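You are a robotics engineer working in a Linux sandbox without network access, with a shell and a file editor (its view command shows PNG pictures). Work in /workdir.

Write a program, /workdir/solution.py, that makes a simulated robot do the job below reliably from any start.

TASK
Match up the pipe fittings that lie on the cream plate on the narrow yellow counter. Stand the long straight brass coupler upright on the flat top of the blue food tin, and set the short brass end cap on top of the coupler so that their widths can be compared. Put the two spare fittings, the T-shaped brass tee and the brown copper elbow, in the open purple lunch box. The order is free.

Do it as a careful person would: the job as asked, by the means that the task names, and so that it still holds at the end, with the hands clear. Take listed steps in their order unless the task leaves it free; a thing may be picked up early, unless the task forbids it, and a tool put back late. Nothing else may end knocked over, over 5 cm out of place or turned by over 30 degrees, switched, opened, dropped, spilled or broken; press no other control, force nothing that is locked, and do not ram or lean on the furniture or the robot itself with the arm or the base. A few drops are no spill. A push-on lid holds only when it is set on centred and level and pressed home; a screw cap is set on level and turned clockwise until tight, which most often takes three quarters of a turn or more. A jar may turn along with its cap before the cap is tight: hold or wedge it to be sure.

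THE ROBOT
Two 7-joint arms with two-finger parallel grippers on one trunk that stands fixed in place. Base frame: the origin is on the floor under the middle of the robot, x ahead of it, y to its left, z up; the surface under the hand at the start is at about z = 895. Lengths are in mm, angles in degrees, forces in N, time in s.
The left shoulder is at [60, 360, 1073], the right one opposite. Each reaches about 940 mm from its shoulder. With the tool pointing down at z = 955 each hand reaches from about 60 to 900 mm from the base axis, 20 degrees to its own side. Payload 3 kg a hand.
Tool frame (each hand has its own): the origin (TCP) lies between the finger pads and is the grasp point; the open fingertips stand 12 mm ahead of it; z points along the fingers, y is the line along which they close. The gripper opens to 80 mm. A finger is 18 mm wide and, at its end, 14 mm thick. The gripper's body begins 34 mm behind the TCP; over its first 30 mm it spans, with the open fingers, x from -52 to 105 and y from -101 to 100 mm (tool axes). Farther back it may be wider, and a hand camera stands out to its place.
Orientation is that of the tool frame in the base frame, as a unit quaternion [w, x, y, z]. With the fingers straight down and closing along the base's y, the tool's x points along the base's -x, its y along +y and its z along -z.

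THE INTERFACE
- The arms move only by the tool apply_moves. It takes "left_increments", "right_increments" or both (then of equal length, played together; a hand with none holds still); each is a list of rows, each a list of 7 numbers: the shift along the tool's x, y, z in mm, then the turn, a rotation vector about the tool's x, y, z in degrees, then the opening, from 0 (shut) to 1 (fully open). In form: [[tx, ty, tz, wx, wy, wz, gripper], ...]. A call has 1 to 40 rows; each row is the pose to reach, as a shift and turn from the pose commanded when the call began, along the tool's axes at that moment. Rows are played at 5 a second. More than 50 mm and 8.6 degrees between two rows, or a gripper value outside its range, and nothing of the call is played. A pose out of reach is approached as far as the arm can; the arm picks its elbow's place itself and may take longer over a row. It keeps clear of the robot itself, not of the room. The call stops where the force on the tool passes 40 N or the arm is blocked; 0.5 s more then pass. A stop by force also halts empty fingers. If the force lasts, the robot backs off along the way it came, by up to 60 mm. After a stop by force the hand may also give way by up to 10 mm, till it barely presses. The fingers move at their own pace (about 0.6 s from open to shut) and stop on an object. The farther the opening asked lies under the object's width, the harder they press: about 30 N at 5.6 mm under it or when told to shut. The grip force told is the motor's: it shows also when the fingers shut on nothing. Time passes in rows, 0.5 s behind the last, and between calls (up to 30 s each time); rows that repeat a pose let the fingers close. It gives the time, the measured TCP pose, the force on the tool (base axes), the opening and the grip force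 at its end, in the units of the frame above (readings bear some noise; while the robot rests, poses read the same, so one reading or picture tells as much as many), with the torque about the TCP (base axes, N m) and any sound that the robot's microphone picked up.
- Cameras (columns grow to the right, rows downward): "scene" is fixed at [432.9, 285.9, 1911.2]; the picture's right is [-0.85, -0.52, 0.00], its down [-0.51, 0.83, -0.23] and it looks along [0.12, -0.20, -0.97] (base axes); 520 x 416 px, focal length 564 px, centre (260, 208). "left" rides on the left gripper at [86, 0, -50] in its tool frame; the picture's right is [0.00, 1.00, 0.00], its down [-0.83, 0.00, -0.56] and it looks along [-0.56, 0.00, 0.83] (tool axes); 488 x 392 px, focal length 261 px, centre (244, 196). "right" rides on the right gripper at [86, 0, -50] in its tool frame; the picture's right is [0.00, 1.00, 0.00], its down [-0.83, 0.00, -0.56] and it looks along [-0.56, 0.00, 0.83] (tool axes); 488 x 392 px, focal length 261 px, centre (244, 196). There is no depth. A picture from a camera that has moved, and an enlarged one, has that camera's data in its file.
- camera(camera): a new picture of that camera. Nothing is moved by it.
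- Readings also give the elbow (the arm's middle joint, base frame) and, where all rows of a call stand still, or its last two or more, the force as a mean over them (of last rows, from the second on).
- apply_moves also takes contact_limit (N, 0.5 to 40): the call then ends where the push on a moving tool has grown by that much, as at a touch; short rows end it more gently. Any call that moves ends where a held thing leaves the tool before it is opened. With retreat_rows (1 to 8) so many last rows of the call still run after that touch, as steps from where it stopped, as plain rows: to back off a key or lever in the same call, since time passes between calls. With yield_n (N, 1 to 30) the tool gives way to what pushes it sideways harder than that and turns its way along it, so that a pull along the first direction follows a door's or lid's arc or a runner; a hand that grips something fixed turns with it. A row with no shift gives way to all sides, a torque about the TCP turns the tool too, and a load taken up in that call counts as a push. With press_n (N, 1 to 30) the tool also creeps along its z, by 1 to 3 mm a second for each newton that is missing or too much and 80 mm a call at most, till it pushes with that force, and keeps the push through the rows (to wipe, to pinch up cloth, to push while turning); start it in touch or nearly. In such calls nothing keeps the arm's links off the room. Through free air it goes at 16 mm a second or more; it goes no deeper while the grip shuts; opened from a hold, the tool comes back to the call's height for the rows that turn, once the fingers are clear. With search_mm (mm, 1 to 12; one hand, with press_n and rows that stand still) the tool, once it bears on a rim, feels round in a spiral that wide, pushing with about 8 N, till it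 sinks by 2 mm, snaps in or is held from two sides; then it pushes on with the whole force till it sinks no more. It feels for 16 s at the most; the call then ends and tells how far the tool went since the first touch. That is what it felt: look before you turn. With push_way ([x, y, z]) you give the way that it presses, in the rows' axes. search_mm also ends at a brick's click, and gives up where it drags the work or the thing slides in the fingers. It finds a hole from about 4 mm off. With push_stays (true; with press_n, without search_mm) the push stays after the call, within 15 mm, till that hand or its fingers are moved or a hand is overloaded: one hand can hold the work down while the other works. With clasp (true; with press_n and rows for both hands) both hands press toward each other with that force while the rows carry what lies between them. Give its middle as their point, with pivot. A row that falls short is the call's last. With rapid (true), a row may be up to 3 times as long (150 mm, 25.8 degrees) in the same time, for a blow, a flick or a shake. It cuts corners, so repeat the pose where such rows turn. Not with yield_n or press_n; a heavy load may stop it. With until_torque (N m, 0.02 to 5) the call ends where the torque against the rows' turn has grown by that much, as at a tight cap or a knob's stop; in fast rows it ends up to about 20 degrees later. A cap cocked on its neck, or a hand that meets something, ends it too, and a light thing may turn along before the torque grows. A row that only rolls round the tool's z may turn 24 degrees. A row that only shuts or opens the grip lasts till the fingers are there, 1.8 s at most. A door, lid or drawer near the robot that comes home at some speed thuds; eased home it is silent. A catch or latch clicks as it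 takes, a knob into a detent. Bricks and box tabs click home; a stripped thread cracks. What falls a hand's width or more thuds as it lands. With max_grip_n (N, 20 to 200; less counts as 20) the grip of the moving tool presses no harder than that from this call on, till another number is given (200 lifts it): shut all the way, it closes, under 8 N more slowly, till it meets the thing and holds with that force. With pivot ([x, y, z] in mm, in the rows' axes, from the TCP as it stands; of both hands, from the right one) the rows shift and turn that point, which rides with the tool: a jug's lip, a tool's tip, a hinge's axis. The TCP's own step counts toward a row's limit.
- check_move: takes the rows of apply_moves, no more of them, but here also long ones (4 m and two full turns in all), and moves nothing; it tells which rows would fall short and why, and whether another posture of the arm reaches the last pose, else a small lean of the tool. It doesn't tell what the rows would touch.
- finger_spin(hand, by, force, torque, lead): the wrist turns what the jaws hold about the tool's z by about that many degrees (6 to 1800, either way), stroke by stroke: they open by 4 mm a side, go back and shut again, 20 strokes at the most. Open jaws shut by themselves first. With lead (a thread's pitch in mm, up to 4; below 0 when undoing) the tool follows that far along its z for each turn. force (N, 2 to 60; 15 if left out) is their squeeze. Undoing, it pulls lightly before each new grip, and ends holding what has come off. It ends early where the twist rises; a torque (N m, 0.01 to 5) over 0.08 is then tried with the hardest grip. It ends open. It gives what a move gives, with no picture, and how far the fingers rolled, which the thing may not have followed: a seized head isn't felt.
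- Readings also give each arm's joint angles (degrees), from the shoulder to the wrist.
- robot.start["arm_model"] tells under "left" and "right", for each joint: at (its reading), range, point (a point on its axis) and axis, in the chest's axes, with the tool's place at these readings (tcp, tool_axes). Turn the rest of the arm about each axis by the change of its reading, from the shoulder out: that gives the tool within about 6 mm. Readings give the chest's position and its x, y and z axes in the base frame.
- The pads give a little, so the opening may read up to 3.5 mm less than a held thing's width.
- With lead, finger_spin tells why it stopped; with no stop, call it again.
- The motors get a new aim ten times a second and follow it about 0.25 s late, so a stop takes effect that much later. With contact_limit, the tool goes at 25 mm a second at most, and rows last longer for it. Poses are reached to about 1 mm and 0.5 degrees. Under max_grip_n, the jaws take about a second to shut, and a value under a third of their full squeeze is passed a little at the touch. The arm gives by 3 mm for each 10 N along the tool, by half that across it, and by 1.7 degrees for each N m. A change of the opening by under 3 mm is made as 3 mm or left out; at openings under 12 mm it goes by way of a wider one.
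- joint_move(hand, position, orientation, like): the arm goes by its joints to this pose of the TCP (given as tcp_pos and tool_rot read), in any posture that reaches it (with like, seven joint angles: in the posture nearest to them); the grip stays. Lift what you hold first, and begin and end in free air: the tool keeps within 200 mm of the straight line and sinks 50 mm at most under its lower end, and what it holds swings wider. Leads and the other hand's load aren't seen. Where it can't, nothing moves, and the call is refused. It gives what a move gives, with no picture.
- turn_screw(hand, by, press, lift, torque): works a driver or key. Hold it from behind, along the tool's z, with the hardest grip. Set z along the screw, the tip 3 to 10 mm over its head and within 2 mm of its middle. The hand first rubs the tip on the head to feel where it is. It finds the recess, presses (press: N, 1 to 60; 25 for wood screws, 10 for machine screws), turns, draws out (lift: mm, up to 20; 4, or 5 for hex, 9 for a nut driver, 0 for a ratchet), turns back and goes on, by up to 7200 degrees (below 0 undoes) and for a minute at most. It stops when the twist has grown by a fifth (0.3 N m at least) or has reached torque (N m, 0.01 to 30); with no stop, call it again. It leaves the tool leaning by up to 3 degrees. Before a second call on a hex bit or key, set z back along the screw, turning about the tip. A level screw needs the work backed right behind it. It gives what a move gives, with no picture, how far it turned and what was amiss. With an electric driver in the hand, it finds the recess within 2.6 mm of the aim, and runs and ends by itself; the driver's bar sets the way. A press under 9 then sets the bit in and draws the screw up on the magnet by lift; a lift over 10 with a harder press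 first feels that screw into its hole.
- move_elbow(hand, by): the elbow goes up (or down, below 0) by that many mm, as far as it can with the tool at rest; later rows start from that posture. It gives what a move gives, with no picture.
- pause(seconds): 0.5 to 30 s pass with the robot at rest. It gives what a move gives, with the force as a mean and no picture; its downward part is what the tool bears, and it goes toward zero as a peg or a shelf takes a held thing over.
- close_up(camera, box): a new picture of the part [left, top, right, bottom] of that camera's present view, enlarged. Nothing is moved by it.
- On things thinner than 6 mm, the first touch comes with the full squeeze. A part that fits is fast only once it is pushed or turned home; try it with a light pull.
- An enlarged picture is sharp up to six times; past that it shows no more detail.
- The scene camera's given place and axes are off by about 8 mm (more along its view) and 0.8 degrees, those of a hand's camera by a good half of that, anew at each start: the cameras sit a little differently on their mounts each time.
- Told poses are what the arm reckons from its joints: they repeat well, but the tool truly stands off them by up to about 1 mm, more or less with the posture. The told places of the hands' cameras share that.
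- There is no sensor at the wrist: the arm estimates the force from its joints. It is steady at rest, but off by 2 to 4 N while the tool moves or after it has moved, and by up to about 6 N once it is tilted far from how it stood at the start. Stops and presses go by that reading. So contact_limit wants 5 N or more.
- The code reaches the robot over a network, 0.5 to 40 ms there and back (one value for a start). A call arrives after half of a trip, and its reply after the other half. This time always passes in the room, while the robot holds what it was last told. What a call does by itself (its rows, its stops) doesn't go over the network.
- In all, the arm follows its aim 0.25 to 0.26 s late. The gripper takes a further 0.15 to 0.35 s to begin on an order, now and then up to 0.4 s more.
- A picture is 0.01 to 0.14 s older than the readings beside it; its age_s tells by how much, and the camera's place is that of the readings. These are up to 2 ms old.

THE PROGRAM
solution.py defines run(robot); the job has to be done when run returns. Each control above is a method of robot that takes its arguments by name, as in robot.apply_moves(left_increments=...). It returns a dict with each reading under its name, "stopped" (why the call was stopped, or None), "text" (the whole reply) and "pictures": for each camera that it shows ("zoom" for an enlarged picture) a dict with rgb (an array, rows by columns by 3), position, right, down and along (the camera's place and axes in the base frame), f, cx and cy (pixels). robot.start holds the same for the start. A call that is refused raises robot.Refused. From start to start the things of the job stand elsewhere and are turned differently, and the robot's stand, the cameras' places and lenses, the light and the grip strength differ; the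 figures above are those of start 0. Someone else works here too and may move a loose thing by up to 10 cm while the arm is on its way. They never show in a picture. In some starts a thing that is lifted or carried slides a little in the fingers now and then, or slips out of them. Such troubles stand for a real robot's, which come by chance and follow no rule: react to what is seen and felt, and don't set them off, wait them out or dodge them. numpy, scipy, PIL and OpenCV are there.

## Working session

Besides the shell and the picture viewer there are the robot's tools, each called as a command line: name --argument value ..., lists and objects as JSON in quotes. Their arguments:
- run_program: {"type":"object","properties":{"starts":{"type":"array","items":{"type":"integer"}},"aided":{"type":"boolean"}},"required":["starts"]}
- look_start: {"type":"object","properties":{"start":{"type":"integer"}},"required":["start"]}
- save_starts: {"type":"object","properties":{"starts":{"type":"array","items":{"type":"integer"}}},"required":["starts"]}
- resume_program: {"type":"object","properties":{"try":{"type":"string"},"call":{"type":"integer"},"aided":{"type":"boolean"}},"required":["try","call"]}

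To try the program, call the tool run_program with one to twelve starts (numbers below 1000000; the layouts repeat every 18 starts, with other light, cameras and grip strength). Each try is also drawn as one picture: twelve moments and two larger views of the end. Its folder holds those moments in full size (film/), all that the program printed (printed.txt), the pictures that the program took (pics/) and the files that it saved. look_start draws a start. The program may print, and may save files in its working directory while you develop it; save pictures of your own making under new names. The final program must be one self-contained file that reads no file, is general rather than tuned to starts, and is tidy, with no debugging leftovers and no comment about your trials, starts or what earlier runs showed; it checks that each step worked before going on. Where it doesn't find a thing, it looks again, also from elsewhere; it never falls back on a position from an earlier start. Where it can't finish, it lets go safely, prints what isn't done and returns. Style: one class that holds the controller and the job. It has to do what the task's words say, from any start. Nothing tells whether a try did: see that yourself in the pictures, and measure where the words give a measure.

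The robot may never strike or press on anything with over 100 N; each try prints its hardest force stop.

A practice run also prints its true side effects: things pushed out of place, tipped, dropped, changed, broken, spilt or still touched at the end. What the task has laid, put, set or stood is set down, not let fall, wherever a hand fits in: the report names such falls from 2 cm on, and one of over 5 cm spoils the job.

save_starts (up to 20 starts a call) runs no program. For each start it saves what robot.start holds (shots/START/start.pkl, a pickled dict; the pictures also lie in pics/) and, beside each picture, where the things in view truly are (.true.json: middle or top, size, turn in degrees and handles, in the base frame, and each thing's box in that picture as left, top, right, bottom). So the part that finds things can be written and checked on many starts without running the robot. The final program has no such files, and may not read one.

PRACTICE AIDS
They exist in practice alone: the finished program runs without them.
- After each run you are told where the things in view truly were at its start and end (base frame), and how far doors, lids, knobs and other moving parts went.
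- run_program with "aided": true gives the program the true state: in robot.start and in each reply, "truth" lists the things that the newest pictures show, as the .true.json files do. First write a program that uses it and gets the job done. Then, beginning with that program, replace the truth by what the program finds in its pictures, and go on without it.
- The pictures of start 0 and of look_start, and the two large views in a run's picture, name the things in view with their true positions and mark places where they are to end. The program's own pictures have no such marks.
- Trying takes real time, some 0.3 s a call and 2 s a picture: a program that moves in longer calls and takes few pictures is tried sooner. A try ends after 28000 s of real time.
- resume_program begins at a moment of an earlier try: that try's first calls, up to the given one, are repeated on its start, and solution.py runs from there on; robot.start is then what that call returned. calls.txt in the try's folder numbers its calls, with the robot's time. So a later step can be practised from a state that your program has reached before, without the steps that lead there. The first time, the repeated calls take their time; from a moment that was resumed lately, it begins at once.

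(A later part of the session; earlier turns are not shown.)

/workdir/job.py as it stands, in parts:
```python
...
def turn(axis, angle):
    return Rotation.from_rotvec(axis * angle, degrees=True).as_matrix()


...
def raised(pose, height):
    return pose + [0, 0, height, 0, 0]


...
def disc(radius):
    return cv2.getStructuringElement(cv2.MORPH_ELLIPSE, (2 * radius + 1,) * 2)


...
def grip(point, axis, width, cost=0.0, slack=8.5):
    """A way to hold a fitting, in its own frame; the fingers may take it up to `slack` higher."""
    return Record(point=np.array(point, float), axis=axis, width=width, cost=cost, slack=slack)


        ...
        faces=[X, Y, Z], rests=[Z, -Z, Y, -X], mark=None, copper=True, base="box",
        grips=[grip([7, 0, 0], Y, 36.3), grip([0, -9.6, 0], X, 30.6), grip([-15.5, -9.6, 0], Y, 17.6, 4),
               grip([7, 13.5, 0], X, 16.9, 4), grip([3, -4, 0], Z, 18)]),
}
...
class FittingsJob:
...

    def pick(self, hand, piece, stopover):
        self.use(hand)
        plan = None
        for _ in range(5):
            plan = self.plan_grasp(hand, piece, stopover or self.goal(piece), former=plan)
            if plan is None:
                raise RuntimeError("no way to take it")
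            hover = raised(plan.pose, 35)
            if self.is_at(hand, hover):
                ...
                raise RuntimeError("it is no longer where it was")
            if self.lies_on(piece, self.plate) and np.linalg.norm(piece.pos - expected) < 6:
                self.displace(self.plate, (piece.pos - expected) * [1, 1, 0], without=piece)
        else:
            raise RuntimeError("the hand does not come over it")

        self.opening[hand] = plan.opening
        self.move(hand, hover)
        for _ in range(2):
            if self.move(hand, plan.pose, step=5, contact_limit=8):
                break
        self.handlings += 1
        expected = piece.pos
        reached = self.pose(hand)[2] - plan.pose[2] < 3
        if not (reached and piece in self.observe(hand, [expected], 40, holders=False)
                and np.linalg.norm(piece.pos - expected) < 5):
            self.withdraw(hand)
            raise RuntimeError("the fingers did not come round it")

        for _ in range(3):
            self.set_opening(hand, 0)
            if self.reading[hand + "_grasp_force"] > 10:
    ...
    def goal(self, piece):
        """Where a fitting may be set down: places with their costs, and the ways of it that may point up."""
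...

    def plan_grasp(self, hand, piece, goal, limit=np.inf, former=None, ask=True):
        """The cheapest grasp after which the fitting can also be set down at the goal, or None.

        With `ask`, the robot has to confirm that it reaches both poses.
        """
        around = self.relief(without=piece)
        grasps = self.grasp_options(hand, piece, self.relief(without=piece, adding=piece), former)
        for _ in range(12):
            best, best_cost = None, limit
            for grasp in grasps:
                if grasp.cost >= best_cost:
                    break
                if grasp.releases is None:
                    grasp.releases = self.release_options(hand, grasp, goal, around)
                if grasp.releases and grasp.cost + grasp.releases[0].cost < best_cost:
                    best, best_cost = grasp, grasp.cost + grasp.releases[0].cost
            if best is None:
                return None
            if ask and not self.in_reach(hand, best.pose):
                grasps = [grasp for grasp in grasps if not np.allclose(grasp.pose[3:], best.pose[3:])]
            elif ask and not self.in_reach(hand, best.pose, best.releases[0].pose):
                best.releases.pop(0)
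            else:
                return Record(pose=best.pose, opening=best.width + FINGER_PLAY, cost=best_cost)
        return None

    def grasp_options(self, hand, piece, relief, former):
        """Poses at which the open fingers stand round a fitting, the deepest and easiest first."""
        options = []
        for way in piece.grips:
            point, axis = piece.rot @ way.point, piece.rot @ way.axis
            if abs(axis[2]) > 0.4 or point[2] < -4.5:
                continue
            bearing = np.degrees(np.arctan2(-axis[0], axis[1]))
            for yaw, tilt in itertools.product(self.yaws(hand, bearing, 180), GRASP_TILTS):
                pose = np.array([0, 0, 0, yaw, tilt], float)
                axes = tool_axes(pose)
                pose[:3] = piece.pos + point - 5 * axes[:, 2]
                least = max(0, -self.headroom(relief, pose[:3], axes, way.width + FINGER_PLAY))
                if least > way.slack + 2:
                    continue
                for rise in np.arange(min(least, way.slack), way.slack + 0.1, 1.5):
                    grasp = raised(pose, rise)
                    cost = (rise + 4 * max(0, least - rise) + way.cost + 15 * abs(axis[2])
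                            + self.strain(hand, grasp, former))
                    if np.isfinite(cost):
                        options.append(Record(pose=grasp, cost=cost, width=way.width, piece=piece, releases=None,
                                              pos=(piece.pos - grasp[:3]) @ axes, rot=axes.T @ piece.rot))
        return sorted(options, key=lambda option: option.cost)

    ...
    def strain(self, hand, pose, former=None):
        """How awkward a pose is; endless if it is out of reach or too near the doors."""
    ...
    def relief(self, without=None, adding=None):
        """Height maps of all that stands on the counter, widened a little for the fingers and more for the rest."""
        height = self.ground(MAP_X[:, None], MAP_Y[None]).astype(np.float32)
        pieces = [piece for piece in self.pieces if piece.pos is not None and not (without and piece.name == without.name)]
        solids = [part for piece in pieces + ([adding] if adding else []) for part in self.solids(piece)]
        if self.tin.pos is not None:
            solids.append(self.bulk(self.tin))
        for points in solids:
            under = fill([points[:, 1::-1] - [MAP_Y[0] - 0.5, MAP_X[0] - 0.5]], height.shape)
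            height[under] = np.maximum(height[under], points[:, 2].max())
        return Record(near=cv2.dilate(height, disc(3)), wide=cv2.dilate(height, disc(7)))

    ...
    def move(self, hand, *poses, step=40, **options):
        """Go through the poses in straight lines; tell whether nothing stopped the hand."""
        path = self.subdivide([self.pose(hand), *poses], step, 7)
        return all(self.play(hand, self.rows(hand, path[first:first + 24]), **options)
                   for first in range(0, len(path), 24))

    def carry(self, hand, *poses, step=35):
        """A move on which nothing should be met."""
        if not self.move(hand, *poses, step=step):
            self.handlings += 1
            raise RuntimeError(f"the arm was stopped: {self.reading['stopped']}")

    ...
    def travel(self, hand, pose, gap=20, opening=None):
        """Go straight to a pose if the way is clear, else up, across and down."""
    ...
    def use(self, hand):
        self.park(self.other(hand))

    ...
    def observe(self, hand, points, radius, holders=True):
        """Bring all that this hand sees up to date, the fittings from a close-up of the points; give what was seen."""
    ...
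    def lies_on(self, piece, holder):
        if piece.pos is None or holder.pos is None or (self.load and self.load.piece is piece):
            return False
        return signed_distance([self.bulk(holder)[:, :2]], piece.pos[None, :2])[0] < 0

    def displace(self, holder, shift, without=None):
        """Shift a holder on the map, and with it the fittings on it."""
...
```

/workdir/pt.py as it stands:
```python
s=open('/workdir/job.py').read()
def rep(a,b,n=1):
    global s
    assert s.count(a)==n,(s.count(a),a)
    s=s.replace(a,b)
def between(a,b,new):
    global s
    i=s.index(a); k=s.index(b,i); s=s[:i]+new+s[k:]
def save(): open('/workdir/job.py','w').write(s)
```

run_program --starts '[0,3,21]' --aided true

```text
start 0: the program ran to its end; ended at 173 s after 244 calls; force stops 0; side effects: none; picture: runs/008_start0/film.png
truly, at the start (base frame, mm): pipe coupler middle [715.0, 90.0, 921.0], turned 0.0 degrees; food tin middle [642.0, -164.0, 945.0], turned 24.0 degrees; pipe cap middle [635.0, 90.0, 909.0], turned 2.0 degrees; pipe tee middle [648.0, 22.0, 911.0], turned 0.0 degrees; lunch box middle [636.0, 416.0, 920.0], turned 93.0 degrees; pipe elbow middle [711.0, 20.0, 909.0], turned 0.0 degrees; right hutch door middle [815.0, -368.0, 1199.0], slid to 0.0 (shut 0.0, open 500.0); left hutch door middle [826.0, 197.0, 1199.0], slid to 0.0 (shut 0.0, open 500.0); enamel plate middle [674.0, 50.0, 907.0], turned 0.0 degrees
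truly, at the end (base frame, mm): pipe coupler middle [643.0, -164.0, 1016.0], turned -31.0 degrees; food tin middle [642.0, -164.0, 945.0], turned 24.0 degrees; pipe cap middle [642.0, -163.0, 1046.0], turned 29.0 degrees; pipe tee middle [603.0, 415.0, 911.0], turned -30.0 degrees; lunch box middle [636.0, 416.0, 920.0], turned 93.0 degrees; pipe elbow middle [665.0, 418.0, 908.0], turned 0.0 degrees; right hutch door middle [815.0, -368.0, 1199.0], slid to 0.0 (shut 0.0, open 500.0); water carboy middle [674.0, -565.0, 1110.0], turned -75.0 degrees; left hutch door middle [826.0, 197.0, 1199.0], slid to 0.0 (shut 0.0, open 500.0); enamel plate middle [675.0, 51.0, 907.0], turned 0.0 degrees; dish paste tub middle [755.0, 562.0, 968.0], turned -70.0 degrees
truly, parts that move: right hutch door slides from 0 (shut) to 500 (open) mm: 0 at the start, 0 to 0 on the way, 0 at the end; left hutch door slides from 0 (shut) to 500 (open) mm: 0 at the start, 0 to 0 on the way, 0 at the end; counter drawer slides from 0 (shut) to 312 (open) mm: 45 at the start, 45 to 45 on the way, 45 at the end
Done: the coupler stands on the tin with the cap on it; the tee and the elbow are in the box.
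calls 244 time 173.3

start 3: the program ran to its end; ended at 198 s after 251 calls; force stops 0; side effects: none; picture: runs/008_start3/film.png
truly, at the start (base frame, mm): pipe coupler middle [765.0, -10.0, 921.0], turned 0.0 degrees; food tin middle [739.0, -266.0, 945.0], turned 13.0 degrees; pipe cap middle [685.0, -10.0, 909.0], turned 2.0 degrees; pipe tee middle [698.0, -78.0, 911.0], turned 0.0 degrees; lunch box middle [690.0, 222.0, 919.0], turned -17.0 degrees; pipe elbow middle [761.0, -80.0, 909.0], turned 0.0 degrees; right hutch door middle [865.0, -468.0, 1199.0], slid to 0.0 (shut 0.0, open 500.0); left hutch door middle [876.0, 97.0, 1199.0], slid to 0.0 (shut 0.0, open 500.0); enamel plate middle [724.0, -50.0, 907.0], turned 0.0 degrees; shelf cloth middle [901.0, -174.0, 1506.0], its own corners [[836.0, -235.0, 1438.0], [1007.0, -241.0, 1521.0], [1014.0, -120.0, 1521.0], [840.0, -116.0, 1443.0]], 80% lying open; water carboy middle [724.0, -665.0, 1110.0], turned -75.0 degrees
truly, at the end (base frame, mm): pipe coupler middle [740.0, -266.0, 1016.0], turned 30.0 degrees; food tin middle [739.0, -266.0, 945.0], turned 13.0 degrees; pipe cap middle [739.0, -265.0, 1046.0], turned 31.0 degrees; pipe tee middle [684.0, 199.0, 910.0], turned 0.0 degrees; lunch box middle [690.0, 222.0, 919.0], turned -17.0 degrees; pipe elbow middle [696.0, 244.0, 908.0], turned 30.0 degrees; right hutch door middle [865.0, -468.0, 1199.0], slid to 0.0 (shut 0.0, open 500.0); dish paste tub middle [805.0, 462.0, 968.0], turned -70.0 degrees; left hutch door middle [876.0, 97.0, 1199.0], slid to 0.0 (shut 0.0, open 500.0); water carboy middle [724.0, -665.0, 1110.0], turned -75.0 degrees
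truly, parts that move: right hutch door slides from 0 (shut) to 500 (open) mm: 0 at the start, 0 to 0 on the way, 0 at the end; left hutch door slides from 0 (shut) to 500 (open) mm: 0 at the start, 0 to 0 on the way, 0 at the end; counter drawer slides from 0 (shut) to 312 (open) mm: 45 at the start, 45 to 45 on the way, 45 at the end
elbow: no way to take it
Done: the coupler stands on the tin with the cap on it; the tee and the elbow are in the box.
calls 251 time 197.8

start 21: the program ran to its end; ended at 214 s after 269 calls; force stops 0; side effects: none; picture: runs/008_start21/film.png
truly, at the start (base frame, mm): pipe coupler middle [765.0, -10.0, 921.0], turned 0.0 degrees; food tin middle [739.0, -266.0, 945.0], turned 13.0 degrees; pipe cap middle [685.0, -10.0, 909.0], turned 2.0 degrees; pipe tee middle [698.0, -78.0, 911.0], turned 0.0 degrees; lunch box middle [690.0, 222.0, 919.0], turned -17.0 degrees; pipe elbow middle [761.0, -80.0, 909.0], turned 0.0 degrees; left hutch door middle [876.0, 97.0, 1199.0], slid to 0.0 (shut 0.0, open 500.0); dish paste tub middle [805.0, 462.0, 968.0], turned -70.0 degrees; enamel plate middle [724.0, -50.0, 907.0], turned 0.0 degrees; right hutch door middle [865.0, -468.0, 1199.0], slid to 0.0 (shut 0.0, open 500.0); dish soap bottle middle [885.0, 488.0, 1026.0], turned 0.0 degrees; shelf cloth middle [901.0, -174.0, 1506.0], its own corners [[836.0, -235.0, 1438.0], [1007.0, -241.0, 1521.0], [1014.0, -120.0, 1521.0], [840.0, -116.0, 1443.0]], 80% lying open
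truly, at the end (base frame, mm): pipe coupler middle [739.0, -266.0, 1016.0], turned 30.0 degrees; food tin middle [739.0, -266.0, 945.0], turned 13.0 degrees; pipe cap middle [739.0, -266.0, 1046.0], turned 30.0 degrees; pipe tee middle [683.0, 199.0, 910.0], turned 0.0 degrees; lunch box middle [690.0, 222.0, 919.0], turned -17.0 degrees; pipe elbow middle [699.0, 250.0, 908.0], turned 30.0 degrees; right hutch door middle [865.0, -468.0, 1199.0], slid to 0.0 (shut 0.0, open 500.0); dish paste tub middle [805.0, 462.0, 968.0], turned -70.0 degrees; left hutch door middle [876.0, 97.0, 1199.0], slid to 0.0 (shut 0.0, open 500.0)
truly, parts that move: left hutch door slides from 0 (shut) to 500 (open) mm: 0 at the start, 0 to 0 on the way, 0 at the end; right hutch door slides from 0 (shut) to 500 (open) mm: 0 at the start, 0 to 0 on the way, 0 at the end; counter drawer slides from 0 (shut) to 312 (open) mm: 45 at the start, 45 to 45 on the way, 45 at the end
elbow: no way to take it
elbow: no way to take it
Done: the coupler stands on the tin with the cap on it; the tee and the elbow are in the box.
calls 269 time 214.1
```

```bash
cd /workdir; grep -E '^cal|^counter' runs/008_start*/log.txt | cut -c1-190 | cut -d: -f2-; sed -n '/STEP elbow/,$p' runs/008_start21/log.txt | cut -c1-250 | head -48
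```

```text
cal left True [ 2.6 -2.9  3.4  0.2]
counter 783.0 {1: inf, -1: inf} plate[672.7  55.4 900. ]e[-1.3  5.4] tin:None box[641.  416.8 899. ]e[5.  0.8]
cal right True [ 3.4 -0.2  1.9 -0.5]
counter 786.0 {1: inf, -1: inf} plate[672.7  55.4 900. ]e[-1.3  5.4] tin[ 645.2 -163.3  995. ]e[3.2 0.7] box[641.  416.8 899. ]e[5.  0.8]
counter 783.0 {1: np.float64(540.3976680390575), -1: np.float64(478.54242582564984)} plate[677.1  50.7 900. ]e[3.1 0.7] tin[ 645.2 -163.3  995. ]e[3.2 0.7] box[641.  
cal left True [ 4.8  0.   5.1 -0.3]
counter 833.0 {1: inf, -1: inf} plate:None tin:None box[688.1 224.3 899. ]e[-1.9  2.3]
cal right True [ 0.1 -1.6  5.2  0.2]
counter 827.0 {1: inf, -1: inf} plate[718.5 -56.8 900. ]e[-5.5 -6.8] tin[ 738.5 -266.1  995. ]e[-0.5 -0.1] box[688.1 224.3 899. ]e[-1.9  2.3]
counter 828.5 {1: np.float64(436.9761281419506), -1: np.float64(581.6306882029212)} plate[725.3 -49.8 900. ]e[1.3 0.2] tin[ 738.5 -266.1  995. ]e[-0.5 -0.1] box[688.
cal left True [ 2.6 -0.1 -8.6  0.2]
counter 833.0 {1: inf, -1: inf} plate:None tin:None box[688.8 220.2 899. ]e[-1.2 -1.8]
cal right True [0.9 0.9 3.8 0.6]
counter 830.0 {1: inf, -1: inf} plate[719.2 -53.3 900. ]e[-4.8 -3.3] tin[ 739.7 -264.9  995. ]e[0.7 1.1] box[688.8 220.2 899. ]e[-1.2 -1.8]
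counter 830.0 {1: np.float64(432.10176589405916), -1: np.float64(579.309858190285)} plate[725.6 -49.1 900. ]e[1.6 0.9] tin[ 739.7 -264.9  995. ]e[0.7 1.1] box[688.8 2
STEP elbow
173 129.2 l 9 [ 665.6  -50.  1090.     0.    11.7] op 51.8 0.0 F [0.2, -0.3, -0.1]   
175   SEE plate[725.9 -49.4 900. ]e[1.9 0.6] elbow[761.5 -80.2 908.6]t0e[ 0.5  0.8 -0.4] | elb0.02
WAY elbow left [718.5 -47.5 900. ] 0.8s
182 132.2 l 6 [744.5 -90.7 954.9  -0.7  17.7] op 28.8 0.1 F [-1.6, -1.3, 0.9]   
183   SEE elbow[761.5 -80.3 908. ]t1e[ 0.5  0.7 -1. ] | elb0.03
FAIL elbow no way to take it
STEP elbow
184 140.1 l 4 [ 734.5  -89.8 1089.2   -0.6   17.8] op 28.8 0.1 F [-0.4, 0.3, -1.3]   
185 143.9 l 16 [ 481.7  311.2 1201.    -0.3   15.4] op 28.8 0.1 F [-0.1, -0.7, 0.5]   
186 144.6 l 1 [ 480.4  310.1 1199.3    0.1   14.9] op 28.8 0.1 F [-1.3, -1.6, -0.1]   
WAY elbow right [699.5 -68.5 900. ] 6.5s
191 149.0 r 14 [745.6 -90.4 955.8  -0.2   0. ] op 28.3 0.0 F [0.6, -0.5, -0.7]   
192   SEE elbow[762.1 -80.  908.1]t1e[ 1.1  1.  -0.9] | elb0.07
FAIL elbow no way to take it
STEP elbow
193 150.5 r 4 [ 745.2  -92.3 1090.3   -0.2   -0. ] op 28.3 0.0 F [0.7, -0.7, -1.1]   
194 153.5 r 12 [ 481.1 -309.6 1200.5    0.5   14.9] op 28.3 0.0 F [0.4, 0.5, -0.5]   
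WAY elbow left [718.5 -49.5 900. ] 0.9s
201 158.6 l 17 [743.9 -90.7 955.6   0.1  11.8] op 28.8 0.1 F [-0.5, -0.8, -0.2]   
202 159.4 l 1 [745.8 -89.2 956.    0.1  11.9] op 28.8 0.1 F [-1.0, -0.4, 1.5]   
203   SEE elbow[761.6 -80.3 907.9]t1e[ 0.6  0.7 -1.1] | elb0.04
206 160.4 l 1 [744.8 -89.4 955.7  -0.3  11.9] op 28.8 0.1 F [0.2, -0.2, 0.3]   
207 162.3 l 7 [745.3 -90.4 920.7  -0.3  11.9] op 28.8 0.0 F [0.9, 0.4, -0.1] 8  
208   SEE elbow[761.6 -80.3 907.9]t1e[ 0.6  0.7 -1.1] | elb0.10
209 163.7 l 1 [745.4 -90.5 920.8  -0.3  11.9] op 17.5 22.5 F [0.9, 0.2, -0.4]   
211 164.6 l 1 [745.6 -90.3 932.8  -0.3  11.8] op 17.5 22.0 F [0.0, -0.1, -1.4]   
212 165.7 l 2 [701.4 -59.4 933.5   0.1  13.2] op 17.5 22.3 F [0.6, -0.3, 0.8]   
213 166.4 l 1 [702.5 -59.6 927.8   0.   12.6] op 17.5 21.8 F [-0.8, -0.1, 0.0]   
214   SEE LOAD elbow[719.2 -49.8 915.1]t2e[ 1.2  0.2 -0.9]T1 [-13.5   9.8  16.1] | elb0.05 elb0.33
216 167.3 l 1 [701.1 -58.7 927.3  -0.6  11.1] op 17.5 22.1 F [-0.4, -0.2, 0.2]   
217 169.3 l 7 [702.8 -59.3 920.8  -0.4  11.1] op 17.5 22.0 F [-1.1, -0.7, -0.2] 6 stopped in row 7 (left hand): the force on the tool changed by as much as was asked; the commanded pose now li 
218 170.5 l 1 [702.9 -59.2 920.7  -0.3  10.6] op 28.3 0.1 F [-0.4, -0.5, -1.3]   
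219 171.6 l 3 [702.2 -58.7 955.4  -0.3  10.6] op 28.3 0.0 F [-0.9, -0.3, 0.3]   
220 173.2 l 5 [ 665.4  -49.4 1089.7   -0.1   12.1] op 28.3 0.1 F [-0.2, -0.5, 0.6]   
222   SEE plate[726.1 -49.8 900. ]e[1.1 0.2] elbow[719.3 -49.1 908. ]t0e[ 1.3 -0.1 -1. ] | elb0.10
STEP elbow
WAY elbow left None 0.1s
227 175.5 l 5 [726.1 -48.7 950.5   0.3   0.1] op 47.4 0.0 F [0.7, -1.2, -0.1]   
228 176.2 l 1 [727.3 -48.7 948.3  -0.2   0.2] op 47.4 0.1 F [0.3, -0.2, 1.6]   
229   SEE elbow[718.5 -49.4 907.7]t1e[ 0.5 -0.4 -1.3] | elb0.09
232 177.1 l 1 [725.4 -50.1 946.9   0.3   0.1] op 47.4 0.0 F [0.0, -0.3, 0.2]   
233 179.1 l 7 [725.2 -49.2 913.4   0.3  -0.3] op 47.4 0.1 F [0.9, 0.1, 2.4] 8  
234   SEE elbow[718.5 -49.3 908.1]t1e[ 0.5 -0.3 -0.9] | elb0.04
235 180.8 l 1 [725.1 -49.4 913.4   0.3  -0.3] op 36.6 22.2 F [0.7, -0.2, 2.4]   
236 181.7 l 2 [725.1 -48.9 933.    0.3  -0.3] op 36.6 21.8 F [1.3, -1.1, 0.8]   
237   SEE LOAD elbow[718.5 -48.8 927.8]t2e[ 0.5  0.2 -1.2] [6.5 0.1 5.2] | elb0.03 elb0.03
238 182.8 l 2 [722.3 -48.9 984.8   0.3  -0.3] op 36.6 21.9 F [-0.2, -0.6, 0.0]   
```

```bash
cd /workdir; cat > p.py <<'E'
from pt import *
rep("cv2.dilate(height, disc(3))","cv2.dilate(height, disc(2))")
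rep("grip([-15.5, -9.6, 0], Y, 17.6, 4),\n               grip([7, 13.5, 0], X, 16.9, 4), grip([3, -4, 0], Z, 18)]","grip([3, -4, 0], Z, 18),\n               grip([-16, -9.6, 0], Y, 17.6, 4), grip([-18, -9.6, 0], Y, 17.6, 6), grip([7, 14, 0], X, 16.9, 4)]")
between('    def pick(self, hand, piece, stopover):','        for _ in range(2):\n            if self.move(hand, plan.pose','''    def approach(self, hand, piece, goal):
        """Bring the open hand over a fitting, see it from there and give the pose at which to take it."""
        self.use(hand)
        for _ in range(4):
            plan = self.plan_grasp(hand, piece, goal)
            if plan is None:
                raise RuntimeError("no way to take it")
            self.travel(hand, raised(plan.pose, 35), opening=plan.opening)
            pos, rot = piece.pos, piece.rot
            if piece not in self.observe(hand, [pos], 40, holders=False):
                piece.seen = -1
                raise RuntimeError("it is no longer where it was")
            drift, twist = (piece.pos - pos) * [1, 1, 0], Rotation.from_matrix(piece.rot @ rot.T).as_rotvec(degrees=True)
            if np.linalg.norm(drift) < 6 and np.linalg.norm(twist) < 8:
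                if self.lies_on(piece, self.plate):     # a camera's error is the same for the plate
                    self.displace(self.plate, drift, without=piece)
                pose = np.r_[pos + drift + turn(Z, twist[2]) @ (plan.pose[:3] - pos), plan.pose[3:] + [twist[2], 0]]
                self.carry(hand, raised(pose, 30))
                return pose
        raise RuntimeError("it does not stay in one place")

    def pick(self, hand, piece, stopover):
        pose = self.approach(hand, piece, stopover or self.goal(piece))
''')
rep("if self.move(hand, plan.pose, step=5, contact_limit=8):","if self.move(hand, pose, step=5, contact_limit=8):")
rep("reached = self.pose(hand)[2] - plan.pose[2] < 3","reached = self.pose(hand)[2] - pose[2] < 3")
rep("def plan_grasp(self, hand, piece, goal, limit=np.inf, former=None, ask=True):","def plan_grasp(self, hand, piece, goal, limit=np.inf, ask=True):")
rep("adding=piece), former)","adding=piece))")
rep("def grasp_options(self, hand, piece, relief, former):","def grasp_options(self, hand, piece, relief):")
rep('''                    cost = (rise + 4 * max(0, least - rise) + way.cost + 15 * abs(axis[2])
                            + self.strain(hand, grasp, former))
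''','''                    cost = rise + 4 * max(0, least - rise) + way.cost + 15 * abs(axis[2]) + self.strain(hand, grasp)
''')
save()
E
python3 p.py; cd exp; python3 plan.py | grep -v release; cd ..; cat job.py dev.py > solution.py
cat > ev.py <<'E'
import sys,glob,re
import numpy as np
for d in sorted(glob.glob(f'/workdir/runs/{sys.argv[1]}_start*'),key=lambda s:int(s.split('start')[-1])):
    L=open(d+'/log.txt').read().split('\n'); out=[]; last=None
    for l in L:
        if l.startswith('FAIL') or 'passed its' in l or ("['" in l) or 'False' in l[:16] or (' stopped' in l and 'as was asked' not in l): out.append(l[:200])
        m=re.search(r'LOAD (\w+).*\[ *(\S+) +(\S+) +(\S+) *\] \|',l)
        if m:
            p=np.array([float(m.group(k)) for k in (2,3,4)])
            if last and last[0]==m.group(1) and np.linalg.norm(p-last[1])>2.5: out.append(f'slide {m.group(1)} {(p-last[1]).round(1)} @{l.split()[0]}')
            last=(m.group(1),p)
        if l.startswith('STEP'): last=None
        for m in re.finditer(r'(\w+)\[[^\]]*\](?:t\d+)?e\[([^\]]*)\]',l):
            e=np.array([float(x) for x in m.group(2).split()])
            if abs(e).max()>5.5 and 'SEE' in l: out.append(f'err {m.group(1)} {e} @{l.split()[0]}')
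    print(d.split('/')[-1],' '.join(l.split()[1][:3]+l.split()[2][0]+('' if 'None' in l else '>') for l in L if l.startswith('WAY')))
    for o in out[:int(sys.argv[2]) if len(sys.argv)>2 else 10]: print('    ',o)
E
python3 ev.py 008
```

```text
coupler direct (array([-0.9, -0.5,  9.9, 30. , 12. ]), 35.0, np.float64(0.8)) stop None 0.6
cap direct (array([  5.2,  -3. ,  12.3, -30. , -12. ]), 38.8, np.float64(10.4)) stop ('right', array([ 35.5, -11.5,  -8.2]), np.float64(0.0)) 0.9
cap direct (array([-0.5, -0.3,  5.2, 30. ,  6. ]), 38.8, np.float64(0.7)) stop None 0.2
tee direct (array([  1. ,   0. ,   9.8,   0. , -12. ]), 51.3, np.float64(6.1)) stop ('left', array([  7.5,  13.5, -11. ]), np.float64(0.0)) 0.7
tee direct (array([0., 0., 5., 0., 0.]), 51.3, np.float64(1.0)) stop None 0.2
elbow direct (array([-17. ,  -9.6,  10.5,   0. ,  12. ]), 28.6, np.float64(10.4)) stop ('left', array([-16.5,  26.5,  -9. ]), np.float64(0.0)) 0.7
elbow direct (array([7., 0., 5., 0., 0.]), 47.3, np.float64(0.5)) stop None 0.2

coupler direct (array([-0.9, -0.5,  9.9, 30. , 12. ]), 35.0, np.float64(1.0)) stop None 0.6
cap direct (array([  5.7,  -3.3,  11.3, 150. ,  18. ]), 38.8, np.float64(11.0)) stop ('right', array([ 35.5, -11.5,  -8.2]), np.float64(0.0)) 0.9
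cap direct (array([-0.5, -0.3,  5.2, 30. ,  6. ]), 38.8, np.float64(1.4)) stop None 0.2
tee direct (array([-0.5,  0. , 12.2,  0. ,  6. ]), 51.3, np.float64(7.5)) stop ('left', array([  7.5,  13.5, -11. ]), np.float64(0.0)) 0.8
tee direct (array([0., 0., 5., 0., 0.]), 51.3, np.float64(0.8)) stop None 0.2
elbow direct (array([-17. ,  -9.6,  10.5,   0. ,  12. ]), 28.6, np.float64(12.0)) stop ('left', array([-47.5,  55.5,  -9. ]), np.float64(0.0)) 1.1
elbow direct (array([  0. ,  -9.6,   5. , -90. ,   0. ]), 41.6, np.float64(2.1)) stop None 0.3
008_start0 cour capr> capr teel> teel elbl> elbl
008_start3 cour capr> capr teel> teel elbl> elbr> elbl
     FAIL elbow no way to take it
008_start21 cour capr> capr teel> teel elbl> elbr> elbl> elbl
     FAIL elbow no way to take it
     FAIL elbow no way to take it
```

run_program --starts '[19,20,22,23,24,25,26,27,28,29]' --aided true

```text
start 19: the program ran to its end; ended at 171 s after 232 calls; force stops 0; side effects: none; picture: runs/009_start19/film.png
truly, at the start (base frame, mm): pipe coupler middle [715.0, -10.0, 921.0], turned 0.0 degrees; food tin middle [736.0, -274.0, 945.0], turned 135.0 degrees; pipe cap middle [635.0, -10.0, 909.0], turned 2.0 degrees; pipe tee middle [648.0, -78.0, 911.0], turned 0.0 degrees; lunch box middle [682.0, 259.0, 919.0], turned -20.0 degrees; pipe elbow middle [711.0, -80.0, 909.0], turned 0.0 degrees; left hutch door middle [826.0, 97.0, 1199.0], slid to 0.0 (shut 0.0, open 500.0); enamel plate middle [674.0, -50.0, 907.0], turned 0.0 degrees; right hutch door middle [815.0, -468.0, 1199.0], slid to 0.0 (shut 0.0, open 500.0); dish paste tub middle [755.0, 462.0, 968.0], turned -70.0 degrees; shelf cloth middle [851.0, -174.0, 1506.0], its own corners [[786.0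, -235.0, 1438.0], [957.0, -241.0, 1521.0], [964.0, -120.0, 1521.0], [790.0, -116.0, 1443.0]], 80% lying open
truly, at the end (base frame, mm): pipe coupler middle [738.0, -274.0, 1016.0], turned 29.0 degrees; food tin middle [736.0, -274.0, 945.0], turned 135.0 degrees; pipe cap middle [737.0, -274.0, 1046.0], turned -30.0 degrees; pipe tee middle [674.0, 237.0, 910.0], turned 0.0 degrees; lunch box middle [682.0, 259.0, 919.0], turned -19.0 degrees; pipe elbow middle [693.0, 287.0, 908.0], turned 30.0 degrees; right hutch door middle [815.0, -468.0, 1199.0], slid to 0.0 (shut 0.0, open 500.0); dish paste tub middle [755.0, 462.0, 968.0], turned -70.0 degrees; left hutch door middle [826.0, 97.0, 1199.0], slid to 0.0 (shut 0.0, open 500.0); water carboy middle [674.0, -665.0, 1110.0], turned -75.0 degrees; enamel plate middle [674.0, -50.0, 907.0], turned 0.0 degrees; dish soap bottle middle [835.0, 488.0, 1026.0], turned 0.0 degrees
truly, parts that move: left hutch door slides from 0 (shut) to 500 (open) mm: 0 at the start, 0 to 0 on the way, 0 at the end; right hutch door slides from 0 (shut) to 500 (open) mm: 0 at the start, 0 to 0 on the way, 0 at the end; counter drawer slides from 0 (shut) to 312 (open) mm: 45 at the start, 45 to 45 on the way, 45 at the end
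Done: the coupler stands on the tin with the cap on it; the tee and the elbow are in the box.
calls 232 time 170.7

start 20: the program ran to its end; ended at 166 s after 225 calls; force stops 0; side effects: none; picture: runs/009_start20/film.png
truly, at the start (base frame, mm): pipe coupler middle [715.0, -10.0, 921.0], turned 0.0 degrees; food tin middle [635.0, -362.0, 945.0], turned -2.0 degrees; pipe cap middle [635.0, -10.0, 909.0], turned 2.0 degrees; pipe tee middle [648.0, -78.0, 911.0], turned 0.0 degrees; lunch box middle [689.0, 287.0, 919.0], turned -85.0 degrees; pipe elbow middle [711.0, -80.0, 909.0], turned 0.0 degrees; left hutch door middle [826.0, 97.0, 1199.0], slid to 0.0 (shut 0.0, open 500.0); enamel plate middle [674.0, -50.0, 907.0], turned 0.0 degrees; dish paste tub middle [755.0, 462.0, 968.0], turned -70.0 degrees; right hutch door middle [815.0, -468.0, 1199.0], slid to 0.0 (shut 0.0, open 500.0); dish soap bottle middle [835.0, 488.0, 1026.0], turned 0.0 degrees; counter drawer middle [744.0, 153.0, 751.0], slid to 45.0 (shut 0.0, open 312.0)
truly, at the end (base frame, mm): pipe coupler middle [635.0, -362.0, 1016.0], turned -30.0 degrees; food tin middle [635.0, -362.0, 945.0], turned -2.0 degrees; pipe cap middle [635.0, -362.0, 1046.0], turned 30.0 degrees; pipe tee middle [657.0, 285.0, 910.0], turned -30.0 degrees; lunch box middle [689.0, 287.0, 919.0], turned -85.0 degrees; pipe elbow middle [713.0, 289.0, 908.0], turned 0.0 degrees; right hutch door middle [815.0, -468.0, 1199.0], slid to 0.0 (shut 0.0, open 500.0); dish paste tub middle [755.0, 462.0, 968.0], turned -70.0 degrees; left hutch door middle [826.0, 97.0, 1199.0], slid to 0.0 (shut 0.0, open 500.0); water carboy middle [674.0, -665.0, 1110.0], turned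 -75.0 degrees; enamel plate middle [675.0, -50.0, 907.0], turned 0.0 degrees; dish soap bottle middle [835.0, 488.0, 1026.0], turned 0.0 degrees
truly, parts that move: left hutch door slides from 0 (shut) to 500 (open) mm: 0 at the start, 0 to 0 on the way, 0 at the end; right hutch door slides from 0 (shut) to 500 (open) mm: 0 at the start, 0 to 0 on the way, 0 at the end; counter drawer slides from 0 (shut) to 312 (open) mm: 45 at the start, 45 to 45 on the way, 45 at the end
Done: the coupler stands on the tin with the cap on it; the tee and the elbow are in the box.
calls 225 time 166.4

start 22: the program ran to its end; ended at 173 s after 227 calls; force stops 0; side effects: none; picture: runs/009_start22/film.png
truly, at the start (base frame, mm): pipe coupler middle [715.0, -10.0, 921.0], turned 0.0 degrees; food tin middle [663.0, -381.0, 945.0], turned 123.0 degrees; pipe cap middle [635.0, -10.0, 909.0], turned 2.0 degrees; pipe tee middle [648.0, -78.0, 911.0], turned 0.0 degrees; lunch box middle [658.0, 279.0, 919.0], turned -37.0 degrees; pipe elbow middle [711.0, -80.0, 909.0], turned 0.0 degrees; left hutch door middle [826.0, 97.0, 1199.0], slid to 0.0 (shut 0.0, open 500.0); enamel plate middle [674.0, -50.0, 907.0], turned 0.0 degrees; dish paste tub middle [755.0, 462.0, 968.0], turned -70.0 degrees; right hutch door middle [815.0, -468.0, 1199.0], slid to 0.0 (shut 0.0, open 500.0); dish soap bottle middle [835.0, 488.0, 1026.0], turned 0.0 degrees; counter drawer middle [744.0, 153.0, 751.0], slid to 45.0 (shut 0.0, open 312.0)
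truly, at the end (base frame, mm): pipe coupler middle [663.0, -381.0, 1016.0], turned -30.0 degrees; food tin middle [663.0, -381.0, 945.0], turned 123.0 degrees; pipe cap middle [662.0, -381.0, 1046.0], turned 31.0 degrees; pipe tee middle [639.0, 254.0, 910.0], turned 0.0 degrees; lunch box middle [658.0, 279.0, 919.0], turned -37.0 degrees; pipe elbow middle [671.0, 297.0, 908.0], turned 0.0 degrees; right hutch door middle [815.0, -468.0, 1199.0], slid to 0.0 (shut 0.0, open 500.0); dish paste tub middle [755.0, 462.0, 968.0], turned -70.0 degrees; left hutch door middle [826.0, 97.0, 1199.0], slid to 0.0 (shut 0.0, open 500.0); water carboy middle [674.0, -665.0, 1110.0], turned -75.0 degrees; enamel plate middle [674.0, -50.0, 907.0], turned 0.0 degrees; dish soap bottle middle [835.0, 488.0, 1026.0], turned 0.0 degrees
truly, parts that move: left hutch door slides from 0 (shut) to 500 (open) mm: 0 at the start, 0 to 0 on the way, 0 at the end; right hutch door slides from 0 (shut) to 500 (open) mm: 0 at the start, 0 to 0 on the way, 0 at the end; counter drawer slides from 0 (shut) to 312 (open) mm: 45 at the start, 45 to 45 on the way, 45 at the end
Done: the coupler stands on the tin with the cap on it; the tee and the elbow are in the box.
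calls 227 time 173.2

start 23: the program ran to its end; ended at 170 s after 230 calls; force stops 0; side effects: none; picture: runs/009_start23/film.png
truly, at the start (base frame, mm): pipe coupler middle [715.0, -10.0, 921.0], turned 0.0 degrees; food tin middle [601.0, -301.0, 945.0], turned 52.0 degrees; pipe cap middle [635.0, -10.0, 909.0], turned 2.0 degrees; pipe tee middle [648.0, -78.0, 911.0], turned 0.0 degrees; lunch box middle [657.0, 253.0, 919.0], turned 151.0 degrees; pipe elbow middle [711.0, -80.0, 909.0], turned 0.0 degrees; right hutch door middle [815.0, -468.0, 1199.0], slid to 0.0 (shut 0.0, open 500.0); left hutch door middle [826.0, 97.0, 1199.0], slid to 0.0 (shut 0.0, open 500.0); enamel plate middle [674.0, -50.0, 907.0], turned 0.0 degrees; dish paste tub middle [755.0, 462.0, 968.0], turned -70.0 degrees; water carboy middle [674.0, -665.0, 1110.0], turned -75.0 degrees; shelf cloth middle [851.0, -174.0, 1506.0], its own corners [[786.0, -235.0, 1438.0], [957.0, -241.0, 1521.0], [964.0, -120.0, 1521.0], [790.0, -116.0, 1443.0]], 80% lying open; dish soap bottle middle [835.0, 488.0, 1026.0], turned 0.0 degrees
truly, at the end (base frame, mm): pipe coupler middle [601.0, -300.0, 1016.0], turned -31.0 degrees; food tin middle [601.0, -301.0, 945.0], turned 52.0 degrees; pipe cap middle [602.0, -300.0, 1046.0], turned 30.0 degrees; pipe tee middle [645.0, 233.0, 910.0], turned 0.0 degrees; lunch box middle [657.0, 253.0, 919.0], turned 151.0 degrees; pipe elbow middle [672.0, 280.0, 908.0], turned 15.0 degrees; right hutch door middle [815.0, -468.0, 1199.0], slid to 0.0 (shut 0.0, open 500.0); dish paste tub middle [755.0, 462.0, 968.0], turned -70.0 degrees; left hutch door middle [826.0, 97.0, 1199.0], slid to 0.0 (shut 0.0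, open 500.0); water carboy middle [674.0, -665.0, 1110.0], turned -75.0 degrees; enamel plate middle [676.0, -48.0, 907.0], turned 0.0 degrees; dish soap bottle middle [835.0, 488.0, 1026.0], turned 0.0 degrees
truly, parts that move: right hutch door slides from 0 (shut) to 500 (open) mm: 0 at the start, 0 to 0 on the way, 0 at the end; left hutch door slides from 0 (shut) to 500 (open) mm: 0 at the start, 0 to 0 on the way, 0 at the end; counter drawer slides from 0 (shut) to 312 (open) mm: 45 at the start, 45 to 45 on the way, 45 at the end
Done: the coupler stands on the tin with the cap on it; the tee and the elbow are in the box.
calls 230 time 169.9

start 24: the program ran to its end; ended at 172 s after 228 calls; force stops 0; side effects: none; picture: runs/009_start24/film.png
truly, at the start (base frame, mm): pipe coupler middle [665.0, 90.0, 921.0], turned 0.0 degrees; food tin middle [693.0, -203.0, 945.0], turned 87.0 degrees; pipe cap middle [585.0, 90.0, 909.0], turned 2.0 degrees; pipe tee middle [598.0, 22.0, 911.0], turned 0.0 degrees; lunch box middle [633.0, 386.0, 919.0], turned -178.0 degrees; pipe elbow middle [661.0, 20.0, 909.0], turned 0.0 degrees; left hutch door middle [776.0, 197.0, 1199.0], slid to 0.0 (shut 0.0, open 500.0); right hutch door middle [765.0, -368.0, 1199.0], slid to 0.0 (shut 0.0, open 500.0); enamel plate middle [624.0, 50.0, 907.0], turned 0.0 degrees; dish paste tub middle [705.0, 562.0, 968.0], turned -70.0 degrees; shelf cloth middle [801.0, -74.0, 1506.0], its own corners [[736.0, -135.0, 1438.0], [907.0, -141.0, 1521.0], [914.0, -20.0, 1521.0], [740.0, -16.0, 1443.0]], 80% lying open
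truly, at the end (base frame, mm): pipe coupler middle [693.0, -204.0, 1016.0], turned 31.0 degrees; food tin middle [693.0, -203.0, 945.0], turned 87.0 degrees; pipe cap middle [692.0, -204.0, 1046.0], turned 30.0 degrees; pipe tee middle [633.0, 363.0, 910.0], turned -1.0 degrees; lunch box middle [633.0, 386.0, 919.0], turned -179.0 degrees; pipe elbow middle [631.0, 419.0, 908.0], turned -45.0 degrees; right hutch door middle [765.0, -368.0, 1199.0], slid to 0.0 (shut 0.0, open 500.0); left hutch door middle [776.0, 197.0, 1199.0], slid to 0.0 (shut 0.0, open 500.0); water carboy middle [624.0, -565.0, 1110.0], turned -75.0 degrees; dish paste tub middle [705.0, 562.0, 968.0], turned -70.0 degrees; enamel plate middle [624.0, 50.0, 907.0], turned 0.0 degrees
truly, parts that move: left hutch door slides from 0 (shut) to 500 (open) mm: 0 at the start, 0 to 0 on the way, 0 at the end; right hutch door slides from 0 (shut) to 500 (open) mm: 0 at the start, 0 to 0 on the way, 0 at the end; counter drawer slides from 0 (shut) to 312 (open) mm: 45 at the start, 45 to 45 on the way, 45 at the end
Done: the coupler stands on the tin with the cap on it; the tee and the elbow are in the box.
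calls 228 time 172.0

start 25: the program ran to its end; ended at 172 s after 233 calls; force stops 0; side effects: none; picture: runs/009_start25/film.png
truly, at the start (base frame, mm): pipe coupler middle [715.0, 40.0, 921.0], turned 0.0 degrees; food tin middle [590.0, -171.0, 946.0], turned 89.0 degrees; pipe cap middle [635.0, 40.0, 909.0], turned 2.0 degrees; pipe tee middle [648.0, -28.0, 911.0], turned 0.0 degrees; lunch box middle [698.0, 281.0, 919.0], turned 173.0 degrees; pipe elbow middle [711.0, -30.0, 909.0], turned 0.0 degrees; left hutch door middle [826.0, 147.0, 1199.0], slid to 0.0 (shut 0.0, open 500.0); right hutch door middle [815.0, -418.0, 1199.0], slid to 0.0 (shut 0.0, open 500.0); enamel plate middle [674.0, 0.0, 907.0], turned 0.0 degrees; dish paste tub middle [755.0, 512.0, 968.0], turned -70.0 degrees; dish soap bottle middle [835.0, 538.0, 1026.0], turned 0.0 degrees; water carboy middle [674.0, -615.0, 1110.0], turned -75.0 degrees
truly, at the end (base frame, mm): pipe coupler middle [591.0, -171.0, 1017.0], turned 30.0 degrees; food tin middle [590.0, -171.0, 946.0], turned 89.0 degrees; pipe cap middle [592.0, -170.0, 1047.0], turned 30.0 degrees; pipe tee middle [695.0, 258.0, 910.0], turned 0.0 degrees; lunch box middle [698.0, 281.0, 919.0], turned 173.0 degrees; pipe elbow middle [701.0, 305.0, 908.0], turned 105.0 degrees; right hutch door middle [815.0, -418.0, 1199.0], slid to 0.0 (shut 0.0, open 500.0); left hutch door middle [826.0, 147.0, 1199.0], slid to 0.0 (shut 0.0, open 500.0); water carboy middle [674.0, -615.0, 1110.0], turned -75.0 degrees
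truly, parts that move: left hutch door slides from 0 (shut) to 500 (open) mm: 0 at the start, 0 to 0 on the way, 0 at the end; right hutch door slides from 0 (shut) to 500 (open) mm: 0 at the start, 0 to 0 on the way, 0 at the end; counter drawer slides from 0 (shut) to 312 (open) mm: 45 at the start, 45 to 45 on the way, 45 at the end
Done: the coupler stands on the tin with the cap on it; the tee and the elbow are in the box.
calls 233 time 171.9

start 26: the program ran to its end; ended at 167 s after 235 calls; force stops 0; side effects: none; picture: runs/009_start26/film.png
truly, at the start (base frame, mm): pipe coupler middle [665.0, 40.0, 921.0], turned 0.0 degrees; food tin middle [633.0, -226.0, 945.0], turned 179.0 degrees; pipe cap middle [585.0, 40.0, 909.0], turned 2.0 degrees; pipe tee middle [598.0, -28.0, 911.0], turned 0.0 degrees; lunch box middle [604.0, 245.0, 919.0], turned 154.0 degrees; pipe elbow middle [661.0, -30.0, 909.0], turned 0.0 degrees; left hutch door middle [776.0, 147.0, 1199.0], slid to 0.0 (shut 0.0, open 500.0); right hutch door middle [765.0, -418.0, 1199.0], slid to 0.0 (shut 0.0, open 500.0); enamel plate middle [624.0, 0.0, 907.0], turned 0.0 degrees; water carboy middle [624.0, -615.0, 1110.0], turned -75.0 degrees; dish paste tub middle [705.0, 512.0, 968.0], turned -70.0 degrees; shelf cloth middle [801.0, -124.0, 1506.0], its own corners [[736.0, -185.0, 1438.0], [907.0, -191.0, 1521.0], [914.0, -70.0, 1521.0], [740.0, -66.0, 1443.0]], 80% lying open; dish soap bottle middle [785.0, 538.0, 1026.0], turned 0.0 degrees; food processor middle [885.0, 76.0, 1587.0], turned -90.0 degrees
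truly, at the end (base frame, mm): pipe coupler middle [634.0, -226.0, 1016.0], turned 30.0 degrees; food tin middle [633.0, -226.0, 945.0], turned 179.0 degrees; pipe cap middle [633.0, -226.0, 1046.0], turned 30.0 degrees; pipe tee middle [592.0, 224.0, 910.0], turned 0.0 degrees; lunch box middle [604.0, 245.0, 919.0], turned 154.0 degrees; pipe elbow middle [617.0, 271.0, 908.0], turned 15.0 degrees; right hutch door middle [765.0, -418.0, 1199.0], slid to 0.0 (shut 0.0, open 500.0); left hutch door middle [776.0, 147.0, 1199.0], slid to 0.0 (shut 0.0, open 500.0); water carboy middle [624.0, -615.0, 1110.0], turned -75.0 degrees; dish soap bottle middle [785.0, 538.0, 1026.0], turned 0.0 degrees
truly, parts that move: left hutch door slides from 0 (shut) to 500 (open) mm: 0 at the start, 0 to 0 on the way, 0 at the end; right hutch door slides from 0 (shut) to 500 (open) mm: 0 at the start, 0 to 0 on the way, 0 at the end; counter drawer slides from 0 (shut) to 312 (open) mm: 45 at the start, 45 to 45 on the way, 45 at the end
Done: the coupler stands on the tin with the cap on it; the tee and the elbow are in the box.
calls 235 time 167.1

start 27: the program ran to its end; ended at 165 s after 221 calls; force stops 0; side effects: none; picture: runs/009_start27/film.png
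truly, at the start (base frame, mm): pipe coupler middle [715.0, 40.0, 921.0], turned 0.0 degrees; food tin middle [708.0, -269.0, 945.0], turned 121.0 degrees; pipe cap middle [635.0, 40.0, 909.0], turned 2.0 degrees; pipe tee middle [648.0, -28.0, 911.0], turned 0.0 degrees; lunch box middle [654.0, 298.0, 919.0], turned 37.0 degrees; pipe elbow middle [711.0, -30.0, 909.0], turned 0.0 degrees; left hutch door middle [826.0, 147.0, 1199.0], slid to 0.0 (shut 0.0, open 500.0); right hutch door middle [815.0, -418.0, 1199.0], slid to 0.0 (shut 0.0, open 500.0); enamel plate middle [674.0, 0.0, 907.0], turned 0.0 degrees
truly, at the end (base frame, mm): pipe coupler middle [709.0, -269.0, 1016.0], turned -30.0 degrees; food tin middle [708.0, -269.0, 945.0], turned 121.0 degrees; pipe cap middle [707.0, -269.0, 1046.0], turned 30.0 degrees; pipe tee middle [671.0, 274.0, 910.0], turned 0.0 degrees; lunch box middle [654.0, 298.0, 919.0], turned 37.0 degrees; pipe elbow middle [633.0, 323.0, 908.0], turned 0.0 degrees; right hutch door middle [815.0, -418.0, 1199.0], slid to 0.0 (shut 0.0, open 500.0); left hutch door middle [826.0, 147.0, 1199.0], slid to 0.0 (shut 0.0, open 500.0); water carboy middle [674.0, -615.0, 1110.0], turned -75.0 degrees; dish paste tub middle [755.0, 512.0, 968.0], turned -70.0 degrees
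truly, parts that move: left hutch door slides from 0 (shut) to 500 (open) mm: 0 at the start, 0 to 0 on the way, 0 at the end; right hutch door slides from 0 (shut) to 500 (open) mm: 0 at the start, 0 to 0 on the way, 0 at the end; counter drawer slides from 0 (shut) to 312 (open) mm: 45 at the start, 45 to 45 on the way, 45 at the end
Done: the coupler stands on the tin with the cap on it; the tee and the elbow are in the box.
calls 221 time 165.0

start 28: the program ran to its end; ended at 166 s after 225 calls; force stops 0; side effects: none; picture: runs/009_start28/film.png
truly, at the start (base frame, mm): pipe coupler middle [715.0, 90.0, 921.0], turned 0.0 degrees; food tin middle [739.0, -140.0, 945.0], turned 54.0 degrees; pipe cap middle [635.0, 90.0, 909.0], turned 2.0 degrees; pipe tee middle [648.0, 22.0, 911.0], turned 0.0 degrees; lunch box middle [658.0, 341.0, 920.0], turned 58.0 degrees; pipe elbow middle [711.0, 20.0, 909.0], turned 0.0 degrees; right hutch door middle [815.0, -368.0, 1199.0], slid to 0.0 (shut 0.0, open 500.0); left hutch door middle [826.0, 197.0, 1199.0], slid to 0.0 (shut 0.0, open 500.0); enamel plate middle [674.0, 50.0, 907.0], turned 0.0 degrees; water carboy middle [674.0, -565.0, 1110.0], turned -75.0 degrees; dish paste tub middle [755.0, 562.0, 968.0], turned -70.0 degrees; shelf cloth middle [851.0, -74.0, 1506.0], its own corners [[786.0, -135.0, 1438.0], [957.0, -141.0, 1521.0], [964.0, -20.0, 1521.0], [790.0, -16.0, 1443.0]], 80% lying open; dish soap bottle middle [835.0, 588.0, 1026.0], turned 0.0 degrees
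truly, at the end (base frame, mm): pipe coupler middle [740.0, -141.0, 1016.0], turned -30.0 degrees; food tin middle [739.0, -140.0, 945.0], turned 55.0 degrees; pipe cap middle [738.0, -140.0, 1046.0], turned -30.0 degrees; pipe tee middle [681.0, 326.0, 910.0], turned 0.0 degrees; lunch box middle [658.0, 341.0, 919.0], turned 58.0 degrees; pipe elbow middle [636.0, 353.0, 909.0], turned 1.0 degrees; right hutch door middle [815.0, -368.0, 1199.0], slid to 0.0 (shut 0.0, open 500.0); water carboy middle [674.0, -565.0, 1110.0], turned -75.0 degrees; left hutch door middle [826.0, 197.0, 1199.0], slid to 0.0 (shut 0.0, open 500.0); enamel plate middle [674.0, 50.0, 907.0], turned 0.0 degrees; dish paste tub middle [755.0, 562.0, 968.0], turned -70.0 degrees
truly, parts that move: right hutch door slides from 0 (shut) to 500 (open) mm: 0 at the start, 0 to 0 on the way, 0 at the end; left hutch door slides from 0 (shut) to 500 (open) mm: 0 at the start, 0 to 0 on the way, 0 at the end; counter drawer slides from 0 (shut) to 312 (open) mm: 45 at the start, 45 to 45 on the way, 45 at the end
Done: the coupler stands on the tin with the cap on it; the tee and the elbow are in the box.
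calls 225 time 166.0

start 29: the program ran to its end; ended at 173 s after 227 calls; force stops 0; side effects: none; picture: runs/009_start29/film.png
truly, at the start (base frame, mm): pipe coupler middle [715.0, 40.0, 921.0], turned 0.0 degrees; food tin middle [690.0, -324.0, 945.0], turned 145.0 degrees; pipe cap middle [635.0, 40.0, 909.0], turned 2.0 degrees; pipe tee middle [648.0, -28.0, 911.0], turned 0.0 degrees; lunch box middle [649.0, 218.0, 920.0], turned -77.0 degrees; pipe elbow middle [711.0, -30.0, 909.0], turned 0.0 degrees; left hutch door middle [826.0, 147.0, 1199.0], slid to 0.0 (shut 0.0, open 500.0); dish paste tub middle [755.0, 512.0, 968.0], turned -70.0 degrees; right hutch door middle [815.0, -418.0, 1199.0], slid to 0.0 (shut 0.0, open 500.0); dish soap bottle middle [835.0, 538.0, 1026.0], turned 0.0 degrees; enamel plate middle [674.0, 0.0, 907.0], turned 0.0 degrees; shelf cloth middle [851.0, -124.0, 1506.0], its own corners [[786.0, -185.0, 1438.0], [957.0, -191.0, 1521.0], [964.0, -70.0, 1521.0], [790.0, -66.0, 1443.0]], 80% lying open
truly, at the end (base frame, mm): pipe coupler middle [690.0, -324.0, 1016.0], turned 30.0 degrees; food tin middle [690.0, -324.0, 945.0], turned 145.0 degrees; pipe cap middle [689.0, -324.0, 1046.0], turned 31.0 degrees; pipe tee middle [618.0, 211.0, 911.0], turned -15.0 degrees; lunch box middle [649.0, 218.0, 920.0], turned -77.0 degrees; pipe elbow middle [672.0, 224.0, 908.0], turned 15.0 degrees; right hutch door middle [815.0, -418.0, 1199.0], slid to 0.0 (shut 0.0, open 500.0); left hutch door middle [826.0, 147.0, 1199.0], slid to 0.0 (shut 0.0, open 500.0); water carboy middle [674.0, -615.0, 1110.0], turned -75.0 degrees; dish paste tub middle [755.0, 512.0, 968.0], turned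 -70.0 degrees
truly, parts that move: left hutch door slides from 0 (shut) to 500 (open) mm: 0 at the start, 0 to 0 on the way, 0 at the end; right hutch door slides from 0 (shut) to 500 (open) mm: 0 at the start, 0 to 0 on the way, 0 at the end; counter drawer slides from 0 (shut) to 312 (open) mm: 45 at the start, 45 to 45 on the way, 45 at the end
Done: the coupler stands on the tin with the cap on it; the tee and the elbow are in the box.
calls 227 time 173.5
```

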